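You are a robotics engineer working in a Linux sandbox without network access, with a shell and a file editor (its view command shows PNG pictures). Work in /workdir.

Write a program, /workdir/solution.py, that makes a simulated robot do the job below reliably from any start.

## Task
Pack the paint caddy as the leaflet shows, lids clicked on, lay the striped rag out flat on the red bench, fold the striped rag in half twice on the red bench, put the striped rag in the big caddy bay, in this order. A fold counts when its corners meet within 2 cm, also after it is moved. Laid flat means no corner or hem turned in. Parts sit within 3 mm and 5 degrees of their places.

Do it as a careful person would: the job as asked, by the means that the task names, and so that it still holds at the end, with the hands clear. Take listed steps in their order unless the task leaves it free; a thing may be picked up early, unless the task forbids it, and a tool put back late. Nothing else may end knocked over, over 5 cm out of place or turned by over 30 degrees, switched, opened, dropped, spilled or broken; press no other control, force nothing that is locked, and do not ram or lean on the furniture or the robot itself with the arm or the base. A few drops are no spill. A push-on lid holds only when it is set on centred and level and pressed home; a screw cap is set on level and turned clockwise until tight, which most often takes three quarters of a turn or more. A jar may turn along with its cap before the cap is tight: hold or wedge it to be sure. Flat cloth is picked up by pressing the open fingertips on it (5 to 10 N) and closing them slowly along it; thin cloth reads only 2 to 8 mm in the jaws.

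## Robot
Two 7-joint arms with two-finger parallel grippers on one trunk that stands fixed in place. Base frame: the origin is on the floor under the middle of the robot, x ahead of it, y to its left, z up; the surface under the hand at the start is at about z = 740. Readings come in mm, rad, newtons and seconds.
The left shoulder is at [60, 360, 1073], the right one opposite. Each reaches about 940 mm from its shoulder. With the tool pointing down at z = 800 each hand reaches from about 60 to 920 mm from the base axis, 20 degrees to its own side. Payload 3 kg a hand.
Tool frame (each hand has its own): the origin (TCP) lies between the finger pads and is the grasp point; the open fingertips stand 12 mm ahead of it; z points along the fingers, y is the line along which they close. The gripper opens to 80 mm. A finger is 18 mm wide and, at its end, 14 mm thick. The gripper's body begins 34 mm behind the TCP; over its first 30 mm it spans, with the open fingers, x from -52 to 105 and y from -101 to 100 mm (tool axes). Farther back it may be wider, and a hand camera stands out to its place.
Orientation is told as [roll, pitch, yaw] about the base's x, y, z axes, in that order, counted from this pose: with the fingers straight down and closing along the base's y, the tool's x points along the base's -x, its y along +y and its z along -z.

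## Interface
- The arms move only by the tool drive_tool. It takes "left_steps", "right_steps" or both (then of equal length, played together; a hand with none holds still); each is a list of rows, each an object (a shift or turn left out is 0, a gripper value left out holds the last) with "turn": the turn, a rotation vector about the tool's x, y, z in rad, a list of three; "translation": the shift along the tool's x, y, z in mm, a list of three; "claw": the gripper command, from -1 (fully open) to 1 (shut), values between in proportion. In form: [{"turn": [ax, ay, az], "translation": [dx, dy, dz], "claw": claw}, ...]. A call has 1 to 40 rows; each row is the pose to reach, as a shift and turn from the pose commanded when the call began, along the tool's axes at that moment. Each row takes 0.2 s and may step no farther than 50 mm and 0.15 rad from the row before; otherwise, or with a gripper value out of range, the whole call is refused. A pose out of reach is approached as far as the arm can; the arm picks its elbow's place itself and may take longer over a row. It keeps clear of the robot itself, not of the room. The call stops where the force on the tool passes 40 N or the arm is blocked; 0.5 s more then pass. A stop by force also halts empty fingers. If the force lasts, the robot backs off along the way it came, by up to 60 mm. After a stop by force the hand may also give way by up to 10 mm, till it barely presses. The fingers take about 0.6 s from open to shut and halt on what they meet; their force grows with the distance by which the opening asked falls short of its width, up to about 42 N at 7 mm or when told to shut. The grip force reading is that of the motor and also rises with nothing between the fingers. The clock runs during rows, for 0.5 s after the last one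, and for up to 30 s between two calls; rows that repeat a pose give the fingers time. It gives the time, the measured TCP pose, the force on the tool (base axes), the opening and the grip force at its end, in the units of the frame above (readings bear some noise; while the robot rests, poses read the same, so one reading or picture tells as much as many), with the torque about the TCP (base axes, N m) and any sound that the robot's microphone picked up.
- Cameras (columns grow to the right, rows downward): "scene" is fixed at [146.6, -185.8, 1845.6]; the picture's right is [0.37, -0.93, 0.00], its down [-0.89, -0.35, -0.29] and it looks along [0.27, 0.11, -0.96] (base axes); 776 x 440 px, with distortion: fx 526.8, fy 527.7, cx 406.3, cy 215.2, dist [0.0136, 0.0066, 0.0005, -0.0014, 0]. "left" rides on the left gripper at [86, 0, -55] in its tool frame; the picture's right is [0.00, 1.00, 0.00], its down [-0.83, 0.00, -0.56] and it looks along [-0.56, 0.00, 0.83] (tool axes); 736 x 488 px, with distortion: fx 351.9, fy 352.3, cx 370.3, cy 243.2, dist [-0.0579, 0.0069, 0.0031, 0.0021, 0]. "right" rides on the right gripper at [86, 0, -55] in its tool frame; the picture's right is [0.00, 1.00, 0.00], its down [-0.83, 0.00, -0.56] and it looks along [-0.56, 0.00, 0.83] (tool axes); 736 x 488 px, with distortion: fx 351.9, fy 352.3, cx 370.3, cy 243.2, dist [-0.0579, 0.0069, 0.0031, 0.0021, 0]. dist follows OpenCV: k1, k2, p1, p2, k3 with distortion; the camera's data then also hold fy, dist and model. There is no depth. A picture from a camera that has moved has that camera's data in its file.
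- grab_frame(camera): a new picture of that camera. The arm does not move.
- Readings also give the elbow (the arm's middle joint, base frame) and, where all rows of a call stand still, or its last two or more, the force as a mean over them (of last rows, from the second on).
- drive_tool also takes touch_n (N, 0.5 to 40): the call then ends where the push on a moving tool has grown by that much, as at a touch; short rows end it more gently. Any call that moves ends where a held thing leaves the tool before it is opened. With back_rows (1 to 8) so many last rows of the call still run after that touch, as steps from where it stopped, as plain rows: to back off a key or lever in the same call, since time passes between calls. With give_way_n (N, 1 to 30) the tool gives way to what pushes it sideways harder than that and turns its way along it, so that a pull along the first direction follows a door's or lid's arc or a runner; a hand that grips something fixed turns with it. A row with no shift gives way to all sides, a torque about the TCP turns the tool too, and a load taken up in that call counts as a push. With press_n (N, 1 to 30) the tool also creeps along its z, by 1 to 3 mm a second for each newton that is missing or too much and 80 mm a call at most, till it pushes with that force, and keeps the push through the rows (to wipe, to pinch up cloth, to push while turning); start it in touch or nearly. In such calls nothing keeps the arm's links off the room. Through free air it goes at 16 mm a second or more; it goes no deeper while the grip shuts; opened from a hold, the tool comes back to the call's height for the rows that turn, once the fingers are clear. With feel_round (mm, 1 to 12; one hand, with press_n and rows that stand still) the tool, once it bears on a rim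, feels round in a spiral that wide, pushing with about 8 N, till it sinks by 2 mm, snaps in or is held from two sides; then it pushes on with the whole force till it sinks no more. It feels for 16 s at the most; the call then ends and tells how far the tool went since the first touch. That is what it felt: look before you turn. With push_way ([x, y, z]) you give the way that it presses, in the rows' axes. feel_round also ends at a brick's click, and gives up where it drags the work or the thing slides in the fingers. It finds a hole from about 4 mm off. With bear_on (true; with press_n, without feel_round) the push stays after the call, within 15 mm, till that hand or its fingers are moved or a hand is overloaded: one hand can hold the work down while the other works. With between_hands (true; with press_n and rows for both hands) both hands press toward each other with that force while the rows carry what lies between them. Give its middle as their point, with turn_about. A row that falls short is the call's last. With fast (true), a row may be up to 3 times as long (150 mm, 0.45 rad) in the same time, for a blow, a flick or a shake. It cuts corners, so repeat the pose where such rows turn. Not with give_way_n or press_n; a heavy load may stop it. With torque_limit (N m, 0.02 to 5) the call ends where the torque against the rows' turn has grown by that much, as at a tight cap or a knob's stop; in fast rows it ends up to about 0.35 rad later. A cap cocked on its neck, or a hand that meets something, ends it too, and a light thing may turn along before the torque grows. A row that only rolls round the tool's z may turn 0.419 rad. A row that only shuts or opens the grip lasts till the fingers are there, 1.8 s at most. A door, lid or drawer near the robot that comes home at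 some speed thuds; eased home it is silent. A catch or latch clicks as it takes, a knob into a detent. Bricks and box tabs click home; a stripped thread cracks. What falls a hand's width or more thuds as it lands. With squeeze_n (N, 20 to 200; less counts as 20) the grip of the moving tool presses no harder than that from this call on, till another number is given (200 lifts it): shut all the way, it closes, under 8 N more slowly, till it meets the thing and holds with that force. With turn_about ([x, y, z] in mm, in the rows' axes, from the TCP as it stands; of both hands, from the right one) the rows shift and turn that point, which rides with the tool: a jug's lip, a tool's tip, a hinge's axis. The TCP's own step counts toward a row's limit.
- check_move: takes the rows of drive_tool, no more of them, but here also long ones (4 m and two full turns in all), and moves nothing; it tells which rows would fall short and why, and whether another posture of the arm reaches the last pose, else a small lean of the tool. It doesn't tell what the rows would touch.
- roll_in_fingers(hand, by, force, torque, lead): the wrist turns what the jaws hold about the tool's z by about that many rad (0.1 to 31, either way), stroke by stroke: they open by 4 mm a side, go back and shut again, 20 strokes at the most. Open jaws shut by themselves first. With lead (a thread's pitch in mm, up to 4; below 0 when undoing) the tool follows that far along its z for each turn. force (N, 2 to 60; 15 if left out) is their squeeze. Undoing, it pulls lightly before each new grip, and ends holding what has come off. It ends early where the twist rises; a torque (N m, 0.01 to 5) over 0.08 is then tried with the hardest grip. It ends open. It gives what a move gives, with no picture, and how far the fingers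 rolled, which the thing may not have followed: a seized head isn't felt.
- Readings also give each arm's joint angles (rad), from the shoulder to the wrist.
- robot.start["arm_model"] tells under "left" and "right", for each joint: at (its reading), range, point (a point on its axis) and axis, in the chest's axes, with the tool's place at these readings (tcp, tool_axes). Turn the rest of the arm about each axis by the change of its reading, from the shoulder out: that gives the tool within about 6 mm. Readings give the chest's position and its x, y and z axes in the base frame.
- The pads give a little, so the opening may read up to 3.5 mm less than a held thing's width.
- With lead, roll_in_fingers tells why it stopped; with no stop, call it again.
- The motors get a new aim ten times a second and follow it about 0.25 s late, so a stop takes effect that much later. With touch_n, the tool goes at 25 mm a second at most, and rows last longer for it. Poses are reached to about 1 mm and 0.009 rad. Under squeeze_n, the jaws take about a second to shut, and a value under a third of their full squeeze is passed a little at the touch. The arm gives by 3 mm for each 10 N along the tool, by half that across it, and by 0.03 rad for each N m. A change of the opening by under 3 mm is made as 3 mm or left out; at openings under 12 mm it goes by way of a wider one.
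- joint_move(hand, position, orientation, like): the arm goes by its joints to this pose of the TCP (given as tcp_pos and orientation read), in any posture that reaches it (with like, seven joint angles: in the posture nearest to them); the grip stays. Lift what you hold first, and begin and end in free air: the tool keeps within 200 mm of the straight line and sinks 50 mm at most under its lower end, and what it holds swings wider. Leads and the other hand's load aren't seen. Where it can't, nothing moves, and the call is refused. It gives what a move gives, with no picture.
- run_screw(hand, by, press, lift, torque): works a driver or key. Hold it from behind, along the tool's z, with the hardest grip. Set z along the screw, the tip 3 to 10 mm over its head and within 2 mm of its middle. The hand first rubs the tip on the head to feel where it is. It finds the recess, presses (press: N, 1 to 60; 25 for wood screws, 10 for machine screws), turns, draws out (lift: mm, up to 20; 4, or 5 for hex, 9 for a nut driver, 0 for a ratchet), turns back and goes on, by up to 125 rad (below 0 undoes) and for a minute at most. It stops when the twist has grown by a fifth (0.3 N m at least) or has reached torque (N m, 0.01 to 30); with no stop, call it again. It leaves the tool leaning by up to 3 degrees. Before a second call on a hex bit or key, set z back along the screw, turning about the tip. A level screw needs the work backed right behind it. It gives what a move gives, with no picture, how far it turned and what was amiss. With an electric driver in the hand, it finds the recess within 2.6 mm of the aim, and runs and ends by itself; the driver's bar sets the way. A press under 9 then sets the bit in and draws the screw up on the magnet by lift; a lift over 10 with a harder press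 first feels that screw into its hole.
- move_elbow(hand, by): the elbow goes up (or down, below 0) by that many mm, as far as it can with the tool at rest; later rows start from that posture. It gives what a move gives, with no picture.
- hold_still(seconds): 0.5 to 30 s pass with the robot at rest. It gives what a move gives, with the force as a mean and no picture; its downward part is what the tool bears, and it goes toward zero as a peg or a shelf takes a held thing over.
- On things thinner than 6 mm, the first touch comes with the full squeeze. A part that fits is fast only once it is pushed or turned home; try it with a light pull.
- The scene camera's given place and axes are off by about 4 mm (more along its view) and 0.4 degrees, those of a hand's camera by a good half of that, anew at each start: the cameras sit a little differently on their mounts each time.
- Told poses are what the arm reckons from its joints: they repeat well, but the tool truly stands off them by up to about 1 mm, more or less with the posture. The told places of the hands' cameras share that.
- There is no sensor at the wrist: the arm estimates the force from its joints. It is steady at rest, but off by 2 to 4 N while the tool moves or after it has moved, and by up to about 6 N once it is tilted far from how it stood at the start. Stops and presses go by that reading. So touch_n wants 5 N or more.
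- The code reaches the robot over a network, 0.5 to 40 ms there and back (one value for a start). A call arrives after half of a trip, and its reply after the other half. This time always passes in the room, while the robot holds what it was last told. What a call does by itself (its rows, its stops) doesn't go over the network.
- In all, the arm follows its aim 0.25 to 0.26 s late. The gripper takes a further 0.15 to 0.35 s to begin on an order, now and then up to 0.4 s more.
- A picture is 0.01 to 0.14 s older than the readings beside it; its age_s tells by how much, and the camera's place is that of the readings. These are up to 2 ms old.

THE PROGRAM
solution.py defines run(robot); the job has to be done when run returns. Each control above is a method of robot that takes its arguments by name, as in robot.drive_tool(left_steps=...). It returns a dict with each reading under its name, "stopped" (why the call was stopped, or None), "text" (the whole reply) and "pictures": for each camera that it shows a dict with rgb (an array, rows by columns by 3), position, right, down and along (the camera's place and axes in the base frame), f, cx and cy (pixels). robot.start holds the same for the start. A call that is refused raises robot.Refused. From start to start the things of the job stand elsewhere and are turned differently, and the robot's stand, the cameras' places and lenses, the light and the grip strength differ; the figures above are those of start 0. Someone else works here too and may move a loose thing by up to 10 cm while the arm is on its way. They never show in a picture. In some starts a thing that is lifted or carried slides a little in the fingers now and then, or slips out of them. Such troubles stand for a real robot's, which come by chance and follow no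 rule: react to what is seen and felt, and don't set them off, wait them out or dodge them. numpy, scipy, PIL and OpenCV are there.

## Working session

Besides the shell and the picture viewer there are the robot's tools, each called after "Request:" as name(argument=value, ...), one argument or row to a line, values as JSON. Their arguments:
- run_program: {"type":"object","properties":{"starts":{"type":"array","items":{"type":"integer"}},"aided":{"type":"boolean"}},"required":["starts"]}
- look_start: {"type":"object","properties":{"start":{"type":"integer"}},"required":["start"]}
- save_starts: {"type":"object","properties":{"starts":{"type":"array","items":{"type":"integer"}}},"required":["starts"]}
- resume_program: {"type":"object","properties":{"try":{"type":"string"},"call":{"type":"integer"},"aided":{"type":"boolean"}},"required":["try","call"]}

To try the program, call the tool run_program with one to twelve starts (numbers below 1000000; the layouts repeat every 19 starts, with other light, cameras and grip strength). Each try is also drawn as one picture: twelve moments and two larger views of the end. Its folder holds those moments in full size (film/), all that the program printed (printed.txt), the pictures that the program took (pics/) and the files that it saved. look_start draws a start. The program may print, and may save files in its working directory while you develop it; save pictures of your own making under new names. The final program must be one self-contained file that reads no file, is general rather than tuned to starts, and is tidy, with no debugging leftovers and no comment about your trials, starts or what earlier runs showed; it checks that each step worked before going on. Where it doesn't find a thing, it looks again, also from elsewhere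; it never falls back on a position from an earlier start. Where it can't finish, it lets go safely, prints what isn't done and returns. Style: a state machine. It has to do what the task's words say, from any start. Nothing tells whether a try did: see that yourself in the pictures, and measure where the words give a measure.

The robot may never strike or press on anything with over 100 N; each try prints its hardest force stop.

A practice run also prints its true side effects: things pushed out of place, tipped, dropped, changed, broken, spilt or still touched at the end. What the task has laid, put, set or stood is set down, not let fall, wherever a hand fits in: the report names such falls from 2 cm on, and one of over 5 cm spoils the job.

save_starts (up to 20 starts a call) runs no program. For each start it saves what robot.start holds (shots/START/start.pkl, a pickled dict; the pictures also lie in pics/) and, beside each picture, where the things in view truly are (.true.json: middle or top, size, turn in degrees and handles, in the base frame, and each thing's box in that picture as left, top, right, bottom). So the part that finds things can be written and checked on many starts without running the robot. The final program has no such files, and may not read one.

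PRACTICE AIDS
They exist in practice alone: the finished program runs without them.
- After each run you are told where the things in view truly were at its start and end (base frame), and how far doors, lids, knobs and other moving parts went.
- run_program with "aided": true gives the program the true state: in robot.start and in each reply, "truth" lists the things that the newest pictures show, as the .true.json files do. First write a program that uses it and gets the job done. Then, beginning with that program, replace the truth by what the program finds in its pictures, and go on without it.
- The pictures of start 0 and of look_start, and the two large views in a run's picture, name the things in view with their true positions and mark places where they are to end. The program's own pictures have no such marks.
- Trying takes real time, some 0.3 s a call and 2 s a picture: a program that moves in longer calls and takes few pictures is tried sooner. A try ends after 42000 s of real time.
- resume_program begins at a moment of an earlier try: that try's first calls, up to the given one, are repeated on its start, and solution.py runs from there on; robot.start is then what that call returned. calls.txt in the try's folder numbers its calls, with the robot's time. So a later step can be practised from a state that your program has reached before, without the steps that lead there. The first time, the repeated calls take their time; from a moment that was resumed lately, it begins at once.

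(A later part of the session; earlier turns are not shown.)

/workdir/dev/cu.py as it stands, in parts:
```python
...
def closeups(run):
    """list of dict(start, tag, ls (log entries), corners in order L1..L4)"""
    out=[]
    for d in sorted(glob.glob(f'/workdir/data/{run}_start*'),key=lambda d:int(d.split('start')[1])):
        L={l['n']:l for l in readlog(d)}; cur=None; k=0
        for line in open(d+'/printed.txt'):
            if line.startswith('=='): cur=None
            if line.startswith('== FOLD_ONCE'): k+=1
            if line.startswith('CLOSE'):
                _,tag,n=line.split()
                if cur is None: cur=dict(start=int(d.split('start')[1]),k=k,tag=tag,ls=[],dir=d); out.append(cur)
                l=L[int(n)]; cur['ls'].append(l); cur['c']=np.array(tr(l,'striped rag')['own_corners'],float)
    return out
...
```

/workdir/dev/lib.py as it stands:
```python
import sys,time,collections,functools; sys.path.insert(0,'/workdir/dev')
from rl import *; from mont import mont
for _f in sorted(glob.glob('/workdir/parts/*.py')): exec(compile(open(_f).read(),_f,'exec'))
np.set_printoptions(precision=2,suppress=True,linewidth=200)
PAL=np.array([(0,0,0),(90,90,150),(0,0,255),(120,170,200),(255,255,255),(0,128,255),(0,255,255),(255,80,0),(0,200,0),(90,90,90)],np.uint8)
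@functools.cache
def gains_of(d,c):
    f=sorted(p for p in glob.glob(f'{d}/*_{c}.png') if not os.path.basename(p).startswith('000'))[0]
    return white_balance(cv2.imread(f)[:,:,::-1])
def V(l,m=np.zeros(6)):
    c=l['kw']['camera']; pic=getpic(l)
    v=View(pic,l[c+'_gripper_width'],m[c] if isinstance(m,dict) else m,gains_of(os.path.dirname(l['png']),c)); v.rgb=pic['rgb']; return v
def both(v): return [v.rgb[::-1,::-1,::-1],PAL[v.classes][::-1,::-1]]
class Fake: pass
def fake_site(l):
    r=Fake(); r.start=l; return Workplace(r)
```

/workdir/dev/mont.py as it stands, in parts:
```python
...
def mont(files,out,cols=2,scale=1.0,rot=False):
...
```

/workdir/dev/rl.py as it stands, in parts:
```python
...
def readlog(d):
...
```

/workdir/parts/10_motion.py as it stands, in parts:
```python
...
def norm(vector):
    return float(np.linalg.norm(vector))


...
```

View /workdir/view/a.png

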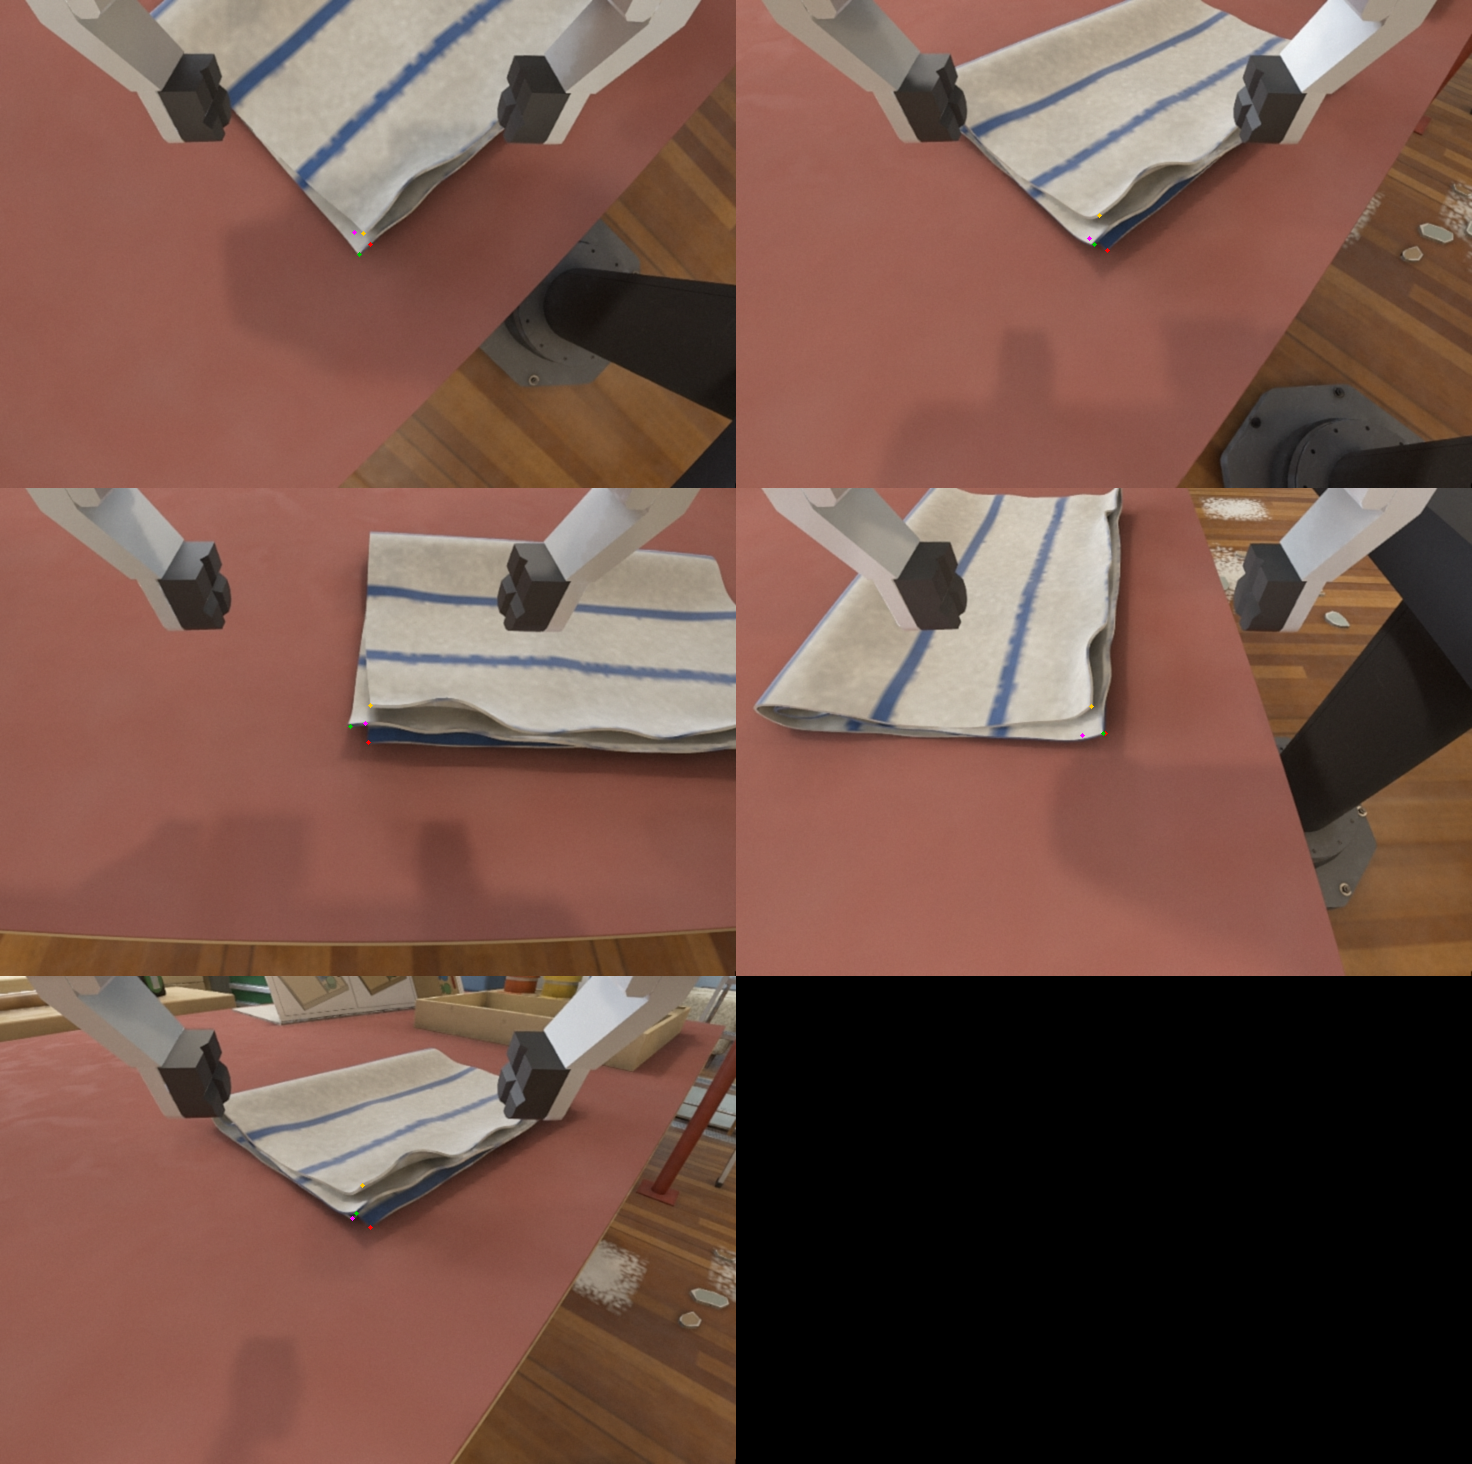

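```bash
cd /workdir/dev; cat > s_q.py <<'EOF'
import sys,glob,re,ast,numpy as np
def attempts(runs):
  out=[]
  for run in runs:
    for d in sorted(glob.glob(f'/workdir/runs/{run}_start*/'),key=lambda d:int(d.split('start')[1][:-1])):
        s=d.split('start')[1][:-1]; st=''; A=None; k=0; q0=None; t0=None
        for line in open(d+'printed.txt'):
            if line.startswith('=='): st=line.split()[1]
            if line.startswith('== FOLD_ONCE'): k+=1; A=dict(run=run,s=s,k=k,q0=q0,t0=t0); out.append(A)
            m=re.match(r'QUAD (\d) (\w+) (\[\[.*?\]\]) (\[.*?\]) (\S+)',line)
            if m:
                q=(np.array(ast.literal_eval(m.group(3))),np.array(ast.literal_eval(m.group(4))),float(m.group(5)),m.group(2)); f=int(m.group(1))
                if f==0: q0=q
                elif A is not None:
                    A.setdefault(f'q{f}',q)
                    if st=='CHECK_BAY': A['qb']=q
                    elif f==2: A['qt']=q
            m=re.match(r'TRUE (\d) (\[\[.*?\]\])',line)
            if m:
                c=np.array(ast.literal_eval(m.group(2)),float)
                if m.group(1)=='0': t0=c
                elif A is not None:
                    A.setdefault('t'+m.group(1),c)
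                    if st=='CHECK_BAY': A['tb']=c
            m=re.match(r'RAG (mid|over|gone|stroked|refound|hands|bay|staged) (\[\[.*?\]\]|\[.*?\])',line)
            if not m or A is None or st not in('FOLD_ONCE','FOLD_TWICE','STOW_RAG'): continue
            c=np.array(ast.literal_eval(m.group(2)),float); key=m.group(1)+{'FOLD_ONCE':'1','FOLD_TWICE':'2','STOW_RAG':''}[st]
            if key=='mid1': A['order']=np.array([(0 if z<50 else 1) if y<0 else (3 if z<50 else 2) for _,y,z in c]).argsort()
            A[key]=c[A['order']] if c.shape==(4,3) else c
  return out
def spread(c,n=2): return np.linalg.norm((c[:,None]-c)[...,:n],axis=2).max()
if __name__=='__main__':
  I=lambda a:' '.join('%3d'%v for v in np.ravel(a))
  for A in attempts(sys.argv[1:]):
    if 'stroked1' not in A or 'q1' not in A: continue
    c=A['stroked1']; t=f"{A['s']:>3}.{A['k']} flat {I(A['q0'][0])} | F1 {I(A['q1'][0])} g {I(A['q1'][1])} near {I((c[1]-c[0])[:2])} far {I((c[2]-c[3])[:2])}"
    if 'stroked2' in A and 'q2' in A:
        c=A['stroked2']; t+=f" | F2 {I(A['q2'][0])} g {I(A['q2'][1][[0,3]])} dx {np.ptp(c[:,0]):2.0f} dy {np.ptp(c[:,1]):2.0f} xy {spread(c):2.0f}"
        if 'qb' in A: t+=f" | B {I(A['qb'][0])} {spread(A['tb']):2.0f}"
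    print(t)
EOF
python3 s_q.py 034
```

```text
 78.1 flat 432 436 290 299 | F1 300 307 215 217 g   5   3  10  14 near  15   4 far -14 -19 | F2 151 152 227 225 g  10   9 dx  3 dy 27 xy 27 | B 153 147 217 224 31
 78.2 flat 436 434 295 295 | F1 299 304 223 216 g   2   5  13  11 near  10   4 far -11 -13 | F2 150 156 225 218 g   1   8 dx  3 dy 14 xy 14
 91.1 flat 429 436 295 295 | F1 293 304 223 215 g   3   6   9   5 near   5  -9 far  -6 -16 | F2 150 154 227 219 g   1   8 dx 16 dy  7 xy 16
 96.1 flat 432 433 298 296 | F1 298 297 216 220 g   3   2   4   2 near  -1  -2 far  -3  -9 | F2 156 155 222 224 g   7   1 dx  9 dy 11 xy 13 | B 150 153 216 219  5
 96.2 flat 432 429 293 292 | F1 299 297 218 217 g   3   3   6   2 near  -2  -5 far  -7  -7 | F2 150 157 222 216 g   3   3 dx 12 dy  5 xy 12 | B 148 149 218 217  5
 96.3 flat 434 434 301 294 | F1 301 298 217 218 g   4   2   4   4 near   7 -12 far  -4 -14 | F2 152 155 223 218 g   2   3 dx 12 dy  8 xy 13 | B 150 150 219 218  8
 96.4 flat 434 435 294 295 | F1 301 307 222 215 g   2   7   9  17 near  12  -5 far -14 -14 | F2 156 151 225 228 g  14   8 dx 13 dy 14 xy 16 | B 152 148 218 222 22
104.1 flat 434 435 296 293 | F1 301 301 218 218 g   2   3   5   6 near  12 -12 far  -6 -11 | F2 152 155 226 222 g   6   6 dx  8 dy  9 xy 10 | B 153 147 218 223  9
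104.2 flat 437 435 294 293 | F1 298 299 221 218 g   2   6   4   2 near   3  -5 far -25  20 | F2 155 149 227 223 g  10   1 dx 23 dy 20 xy 30 | B 152 147 217 222 30
104.3 flat 428 434 298 285 | F1 299 299 217 217 g   1   3   5   1 near -15 -22 far   7  -3 | F2 154 153 232 218 g   3   2 dx 18 dy 19 xy 24 | B 149 164 205 225 47
114.1 flat 430 432 297 294 | F1 298 303 217 220 g   2   2   4   1 near   0 -14 far  -4  -6 | F2 153 160 224 221 g   4   1 dx 14 dy  7 xy 16 | B 151 150 218 220  8
114.2 flat 435 427 294 297 | F1 301 300 220 216 g   2   6   9   3 near   9   1 far  -9 -10 | F2 158 157 228 217 g   5   2 dx 19 dy  8 xy 19 | B 160 151 215 221 36
114.3 flat 431 428 294 291 | F1 298 304 215 222 g   4   2   5   1 near  -4  -9 far   0 -17
114.4 flat 432 425 294 292 | F1 298 301 214 217 g   2   3   6   4 near   0   5 far   0   0 | F2 151 160 225 217 g   6   2 dx 13 dy  6 xy 14 | B 154 151 212 225 21
117.1 flat 431 437 295 295 | F1 300 299 222 213 g   1   3   6   5 near  10  -7 far  -3  -8 | F2 153 151 227 217 g   1   3 dx  6 dy 10 xy 10 | B 151 148 220 220  8
117.2 flat 432 437 295 294 | F1 301 309 223 216 g   1   3   5   6 near  14 -13 far  -7 -12 | F2 153 159 226 222 g   8   3 dx 15 dy 12 xy 19
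119.1 flat 434 434 300 293 | F1 301 299 217 215 g   2   1   5   6 near   2 -10 far  -2  -8 | F2 154 155 229 218 g   1   1 dx 10 dy  8 xy 11 | B 151 147 217 219  8
119.2 flat 437 425 291 297 | F1 296 303 222 218 g   2   4   9   4 near   9  -8 far  -5 -17 | F2 152 155 227 215 g   1   5 dx 22 dy  8 xy 22 | B 149 153 216 217 11
120.1 flat 427 427 298 295 | F1 298 302 217 218 g   2   3   4   2 near -12 -24 far  -3  -4 | F2 158 164 226 220 g   5   3 dx 36 dy 16 xy 39 | B 157 165 218 218 24
120.3 flat 439 430 295 292 | F1 300 307 219 217 g   2   3   7   4 near   2 -12 far  -3 -16 | F2 151 149 224 219 g   6   2 dx 12 dy  8 xy 12 | B 150 146 217 219 11
120.4 flat 440 429 295 295 | F1 305 296 215 219 g   6   1   2   5 near   4  -4 far  -4  11 | F2 155 168 226 214 g   8   4 dx 24 dy  8 xy 24 | B 152 180 221 211 27
120.5 flat 432 429 278 302 | F1 304 295 220 220 g   3   2   5   0 near  12  10 far  21  -3
122.1 flat 429 433 287 298 | F1 294 306 223 214 g   3   4  13   3 near -14 -29 far  -3 -22
125.1 flat 435 428 295 290 | F1 300 295 213 220 g   1   3  11   1 near  -1  -1 far  -7 -32 | F2 153 150 225 226 g  15   1 dx 28 dy  7 xy 29 | B 150 146 212 224 29
125.2 flat 436 437 299 292 | F1 300 296 219 216 g   2   2   4   2 near   3  -7 far  -7  -5 | F2 151 156 222 217 g   3   3 dx 10 dy  6 xy 11 | B 145 164 218 216 34
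127.1 flat 430 433 295 298 | F1 298 303 218 216 g   2   2   2   1 near   1  -9 far  -2 -11 | F2 152 155 225 217 g   1   5 dx  9 dy  3 xy  9 | B 152 183 227 216 77
127.2 flat 435 437 292 298 | F1 299 307 217 219 g   6   3   4  12 near  23  -6 far  -4 -11 | F2 151 152 228 223 g   8   8 dx 14 dy 15 xy 19 | B 151 150 221 223 17
127.3 flat 435 437 292 292 | F1 298 294 217 217 g   3   2   1   2 near   8   1 far  -1  -1 | F2 153 151 225 223 g   0   1 dx 11 dy  8 xy 13 | B 151 148 220 220 14
130.1 flat 439 420 283 297 | F1 297 297 213 219 g   5   4   2   6 near   2  -5 far -12 -18 | F2 151 151 220 228 g   9   7 dx 19 dy 20 xy 28 | B 152 148 217 228 26
130.2 flat 435 436 295 297 | F1 299 302 218 217 g   4   1   3   5 near   4 -12 far  -3 -11 | F2 150 165 223 220 g   3   1 dx 19 dy  4 xy 19
```

```bash
cd /workdir/dev; cat > s_b.py <<'EOF'
from s_q import *
f=lambda p:'(%3d %4d %2d)'%tuple(p)
for A in attempts(sys.argv[1:]):
    if 'stroked1' not in A: continue
    for n,(b,t) in (('near',(0,1)),('far ',(3,2))):
        print(f"{A['s']:>3}.{A['k']}",n,'bot',*[f(A[k+'1'][b]) for k in ('mid','over','stroked')],'top',*[f(A[k+'1'][t]) for k in ('over','gone','stroked')],'h',A['hands1'][1 if n=='near' else 0].astype(int)[:2], A['refound1'].astype(int) if n=='near' else f"xy {spread(A['stroked2']):.0f}" if 'stroked2' in A else '')
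EOF
python3 s_b.py 034
```

```text
 78.1 near bot ( -1 -143  1) (-11 -143  1) (-14 -145  3) top ( 18 -137 41) ( 36 -135 27) (  1 -141  4) h [  23 -119] [-9 11  0]
 78.1 far  bot (  3  150  2) (  3  150  2) ( -5  150  3) top ( 45  125 27) ( 43  135  8) (-19  131 14) h [ 30 102] xy 27
 78.2 near bot (  0 -142  2) ( -5 -143  2) (-19 -146  1) top ( 21 -129 46) ( 48 -135 29) ( -9 -142  4) h [  27 -121] [-1  9 -1]
 78.2 far  bot (  2  145 10) (  2  145  9) (  1  144  8) top ( 33  135 23) ( 30  137 22) (-10  131 13) h [ 27 106] xy 14
 91.1 near bot ( -1 -144  1) (-13 -146  1) (-15 -146  1) top (  5 -131 43) ( -9 -151  1) (-10 -155  1) h [  22 -123] [-12   8   2]
 91.1 far  bot (  1  145  1) (  2  145  1) (  3  144  1) top ( 46  128 26) (  3  128 20) ( -3  128 15) h [ 31 105] xy 16
 96.1 near bot (  1 -144 11) (  1 -145 11) ( -1 -149  4) top ( 34 -146 31) ( 28 -151 12) ( -2 -151  6) h [  30 -126] [7 8 0]
 96.1 far  bot (  2  141  2) (  2  142  3) (  0  142  1) top ( 17  114 47) ( 51  123 28) ( -3  133  1) h [ 26 108] xy 13
 96.2 near bot (  7 -126 20) (  6 -127 20) ( -2 -141 12) top ( 40 -140 23) ( 12 -142 30) ( -4 -146 18) h [  32 -121] [11  4  0]
 96.2 far  bot (  3  142  6) ( -2  142  6) ( -4  142  4) top ( 22  109 40) (  1  122 11) (-11  135  4) h [ 24 104] xy 12
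 96.3 near bot (  7 -122 20) (  7 -125 20) (  2 -140  6) top ( 33 -143 34) ( 13 -148 22) (  9 -152 16) h [  32 -122] [13  4  0]
 96.3 far  bot (  2  144  6) ( -1  144  6) ( -3  145  1) top ( 25  125 31) (  3  128 21) ( -7  131 11) h [ 23 110] xy 13
 96.4 near bot (  2 -142  8) (-10 -141  8) (-14 -142  1) top ( 20 -140 41) (  4 -146  4) ( -2 -147  4) h [  24 -123] [-10  11   0]
 96.4 far  bot (  5  141  1) (  6  141  1) (  5  147  1) top ( 46  132 27) ( -2  130 22) ( -9  133 15) h [ 31 103] xy 16
104.1 near bot (  2 -142  6) ( -5 -143  6) ( -7 -142  4) top ( 40 -150 27) ( 11 -153 19) (  5 -154 13) h [  28 -122] [ 1  5 -1]
104.1 far  bot (  1  146 11) (  1  146 11) (  1  146 10) top ( 44  133 34) ( -4  136 12) ( -5  135  4) h [ 28 106] xy 10
104.2 near bot (  4 -146  4) (  4 -146  3) (  2 -146  3) top ( 45 -141 32) ( 10 -147 19) (  5 -151 11) h [  29 -122] [ 6  6 -1]
104.2 far  bot ( 18  118  1) ( 18  118  1) ( 19  117  3) top ( 38  140 34) ( -6  137  6) ( -6  137  3) h [ 28 105] xy 30
104.3 near bot ( 21 -122  9) ( 21 -122  9) ( 17 -127  5) top ( 46 -148 29) (  8 -148 22) (  2 -149 13) h [  31 -124] [ 3 13  2]
104.3 far  bot (  2  141  7) ( -3  140  7) ( -5  141  3) top ( 21  111 51) (  4  137  6) (  2  138  5) h [ 27 107] xy 24
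114.1 near bot (  2 -138 10) (  2 -137 10) (  0 -140  3) top ( 34 -152 24) (  8 -154 17) (  0 -154 10) h [  29 -124] [ 9 11  1]
114.1 far  bot ( 11  147 10) (  8  148  8) (  3  147  5) top ( 38  135 33) (  2  141 14) ( -1  141  9) h [ 25 106] xy 16
114.2 near bot ( -1 -141  4) ( -7 -141  4) ( -9 -140  1) top ( 29 -134 27) ( 15 -129 22) (  0 -139 17) h [  25 -122] [-5  8  0]
114.2 far  bot (  6  144  1) (  6  144  1) (  6  150  1) top ( 31  133 33) (  7  140 22) ( -3  140  9) h [ 29 103] xy 19
114.3 near bot (  5 -139 11) (  5 -139 11) (  1 -137  3) top ( 33 -148 21) (  9 -150 20) ( -3 -146  8) h [  29 -119] [15 15  1]
114.3 far  bot (  7  145  6) ( -1  147  5) (-27  151  1) top ( 11  121 34) (  1  122  6) (-27  134  3) h [ 22 106] 
114.4 near bot (  1 -140 15) (  2 -140 16) ( -1 -147 10) top ( 42 -143 23) ( 21 -139 28) ( -1 -142 18) h [  32 -121] [15 16  0]
114.4 far  bot (  0  133 10) ( -5  133 10) (-30  140  1) top ( 17  124 44) (  3  124  4) (-30  140  3) h [ 23 106] xy 14
117.1 near bot (  0 -144  2) ( -2 -144  2) ( -3 -144  2) top ( 40 -146 27) ( 13 -151 17) (  7 -151 13) h [  27 -123] [-1 11  0]
117.1 far  bot ( -1  147  1) ( -1  147  1) ( -1  148  1) top ( 36  138 24) (  6  140 19) ( -4  140 11) h [ 28 105] xy 10
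117.2 near bot ( -1 -142  1) ( -8 -143  1) (-12 -142  1) top ( 36 -152 25) (  9 -153 20) (  2 -155 13) h [  25 -122] [-4 10  0]
117.2 far  bot (  1  150  8) (  1  150  7) (  1  151  7) top ( 40  139 27) ( -4  139  7) ( -6  139  4) h [ 29 107] xy 19
119.1 near bot (  3 -143  1) (  3 -143  1) (  1 -142  1) top ( 46 -149 28) (  7 -153 13) (  3 -152  1) h [  31 -124] [5 3 0]
119.1 far  bot (  3  149  1) (  3  149  1) (  3  149  1) top ( 41  136 33) ( 11  141 19) (  1  141 11) h [ 27 109] xy 11
119.2 near bot (  2 -138  7) (  2 -139  6) (  1 -139  5) top ( 40 -144 21) ( 12 -148  9) ( 10 -147 11) h [  32 -123] [5 5 0]
119.2 far  bot (  2  150 12) (  2  150 11) (  2  153  7) top ( 34  117 27) ( 22  123 21) ( -3  136 19) h [ 28 106] xy 22
120.1 near bot ( 15 -128  1) ( 15 -128  1) ( 15 -129  1) top ( 36 -152 23) ( 12 -151 21) (  3 -153 15) h [  30 -124] [ 7 13  1]
120.1 far  bot (  4  144  2) (  2  144  2) (  0  144  1) top ( 37  135 30) (  2  140 14) ( -3  140  8) h [ 25 108] xy 39
120.3 near bot (  3 -136  1) ( -6 -136  1) ( -9 -136  1) top ( 20 -139 43) ( -2 -147  8) ( -7 -148  5) h [  26 -125] [-5 13  1]
120.3 far  bot (  5  152  1) (  5  153  1) (  6  153  1) top ( 37  136 27) ( 13  136 21) (  3  137 17) h [ 29 104] xy 12
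120.4 near bot (  3 -142 10) ( -3 -142 10) ( -6 -144  5) top ( 31 -141 34) (  3 -148 13) ( -2 -148  8) h [  30 -123] [4 9 0]
120.4 far  bot (  8  140 12) (  0  138 12) ( -6  131  1) top ( 41  140 27) (  0  138 26) (-10  142 17) h [ 26 104] xy 24
120.5 near bot (  1 -146  3) ( -1 -150  2) ( -3 -152  3) top ( 37 -137 18) ( 13 -142 11) (  9 -142 13) h [  35 -110] [22 11  0]
120.5 far  bot (  0  141  1) (-51  133  1) (-54  132  1) top ( 31  129 47) (-28  132  9) (-33  129  8) h [21 98] 
122.1 near bot ( 14 -131  1) ( 14 -131  1) ( 17 -130  1) top ( 23 -143 16) ( 14 -159 16) (  3 -159  6) h [  29 -118] [3 7 0]
122.1 far  bot (  3  147  4) (  3  147  4) (  2  145  3) top ( 35  125 27) (  9  123 17) ( -1  123 16) h [ 27 101] 
125.1 near bot (  2 -143  2) (-21 -142  2) (-49 -142  1) top ( 26 -133 36) ( 65 -130 17) (-50 -143  8) h [  26 -123] [-4  3  0]
125.1 far  bot (  6  152  3) (  9  152  3) ( -7  149  3) top ( 37  117 41) ( 37  118 28) (-14  117  2) h [ 31 107] xy 29
125.2 near bot (  4 -140  1) (-11 -140  1) (-12 -141  1) top ( 37 -143 32) ( -6 -148 14) ( -9 -148 13) h [  29 -124] [ 6 -1 -1]
125.2 far  bot (  4  146  5) (  6  147  5) (  5  148  4) top ( 40  141 31) ( -1  143  9) ( -2  143  7) h [ 28 109] xy 11
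127.1 near bot (  7 -140 18) (  6 -141 17) (  3 -145  5) top ( 42 -152 21) (  5 -154 13) (  4 -154  7) h [  29 -121] [ 6 11  0]
127.1 far  bot (  0  144 11) ( -1  145 10) ( -3  147  6) top ( 41  129 29) (  1  136 16) ( -5  136  9) h [ 25 107] xy 9
127.2 near bot (  2 -143  7) ( -9 -144  7) (-12 -145  7) top ( 40 -149 27) ( 30 -149 25) ( 11 -151 26) h [  27 -121] [-2  2  0]
127.2 far  bot (  5  140 10) (  5  140 10) (  5  144  5) top ( 42  130 31) (  2  132 17) (  1  133 12) h [ 30 104] xy 19
127.3 near bot (  4 -148  4) (  1 -149  4) (  0 -150  3) top ( 34 -149 32) ( 15 -149 21) (  8 -149 19) h [  27 -121] [-2 -1  1]
127.3 far  bot (  4  137  5) (  4  137  5) (  5  137  2) top ( 42  135 30) (  6  134 20) (  4  136 15) h [ 29 105] xy 13
130.1 near bot (  4 -136  1) (-12 -135  1) (-13 -137  1) top ( 27 -137 37) ( -6 -142  7) (-11 -142  5) h [  23 -114] [-16   8   0]
130.1 far  bot (  4  154  9) (  5  154  9) (  5  154  8) top ( 48  134 32) ( -8  132  4) ( -7  136  2) h [ 34 101] xy 28
130.2 near bot (  4 -138  1) (  4 -138  1) (  0 -140  1) top ( 41 -151 29) (  5 -152  5) (  4 -152  4) h [  29 -121] [ 6 -1  0]
130.2 far  bot (  2  148 10) (  2  148  9) (  2  150  4) top ( 45  132 33) (  1  138 15) ( -1  139  8) h [ 29 107] xy 19
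```

```bash
cd /workdir/dev; cat > v_st.py <<'EOF'
from lib import *
import re
# v_st.py RUN_startS STATE k cols scale [idx...]
d='/workdir/data/'+sys.argv[1]; L={l['n']:l for l in readlog(d)}; k=0; on=False; ns=[]
for line in open(d+'/printed.txt'):
    if line.startswith('=='):
        if line.split()[1]==sys.argv[2]: k+=1; on=k==int(sys.argv[3]); nxt=on
        elif on and nxt: nxt=False
        else: on=False
    m=re.match(r'\s+#(\d+) pic',line)
    if m and on: ns.append(int(m.group(1)))
print([(i,n,L[n]['kw']['camera'][0]) for i,n in enumerate(ns)])
if sys.argv[6:]: ns=[ns[int(i)] for i in sys.argv[6:]]
ims=[]
for n in ns:
    l=L[n]; im=cv2.imread(l['png']); im=np.ascontiguousarray(im if l['kw']['camera']=='scene' else im[::-1,::-1]); cv2.putText(im,f"{n} {l['kw']['camera']}",(5,24),0,.8,(0,255,255),2); ims.append(im)
mont(ims,'/workdir/view/a.png',int(sys.argv[4]),float(sys.argv[5]))
EOF
python3 v_st.py 034_start78 FOLD_ONCE 1 4 0.6
```

```text
[(0, 450, 'l'), (1, 451, 'r'), (2, 454, 'l'), (3, 455, 'r'), (4, 456, 'l'), (5, 457, 'r'), (6, 459, 'l'), (7, 460, 'r'), (8, 463, 'l'), (9, 464, 'r'), (10, 468, 'l'), (11, 469, 'r'), (12, 472, 'l'), (13, 474, 'l'), (14, 476, 'l'), (15, 478, 'l'), (16, 480, 'l'), (17, 482, 'l'), (18, 484, 'l')]
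```

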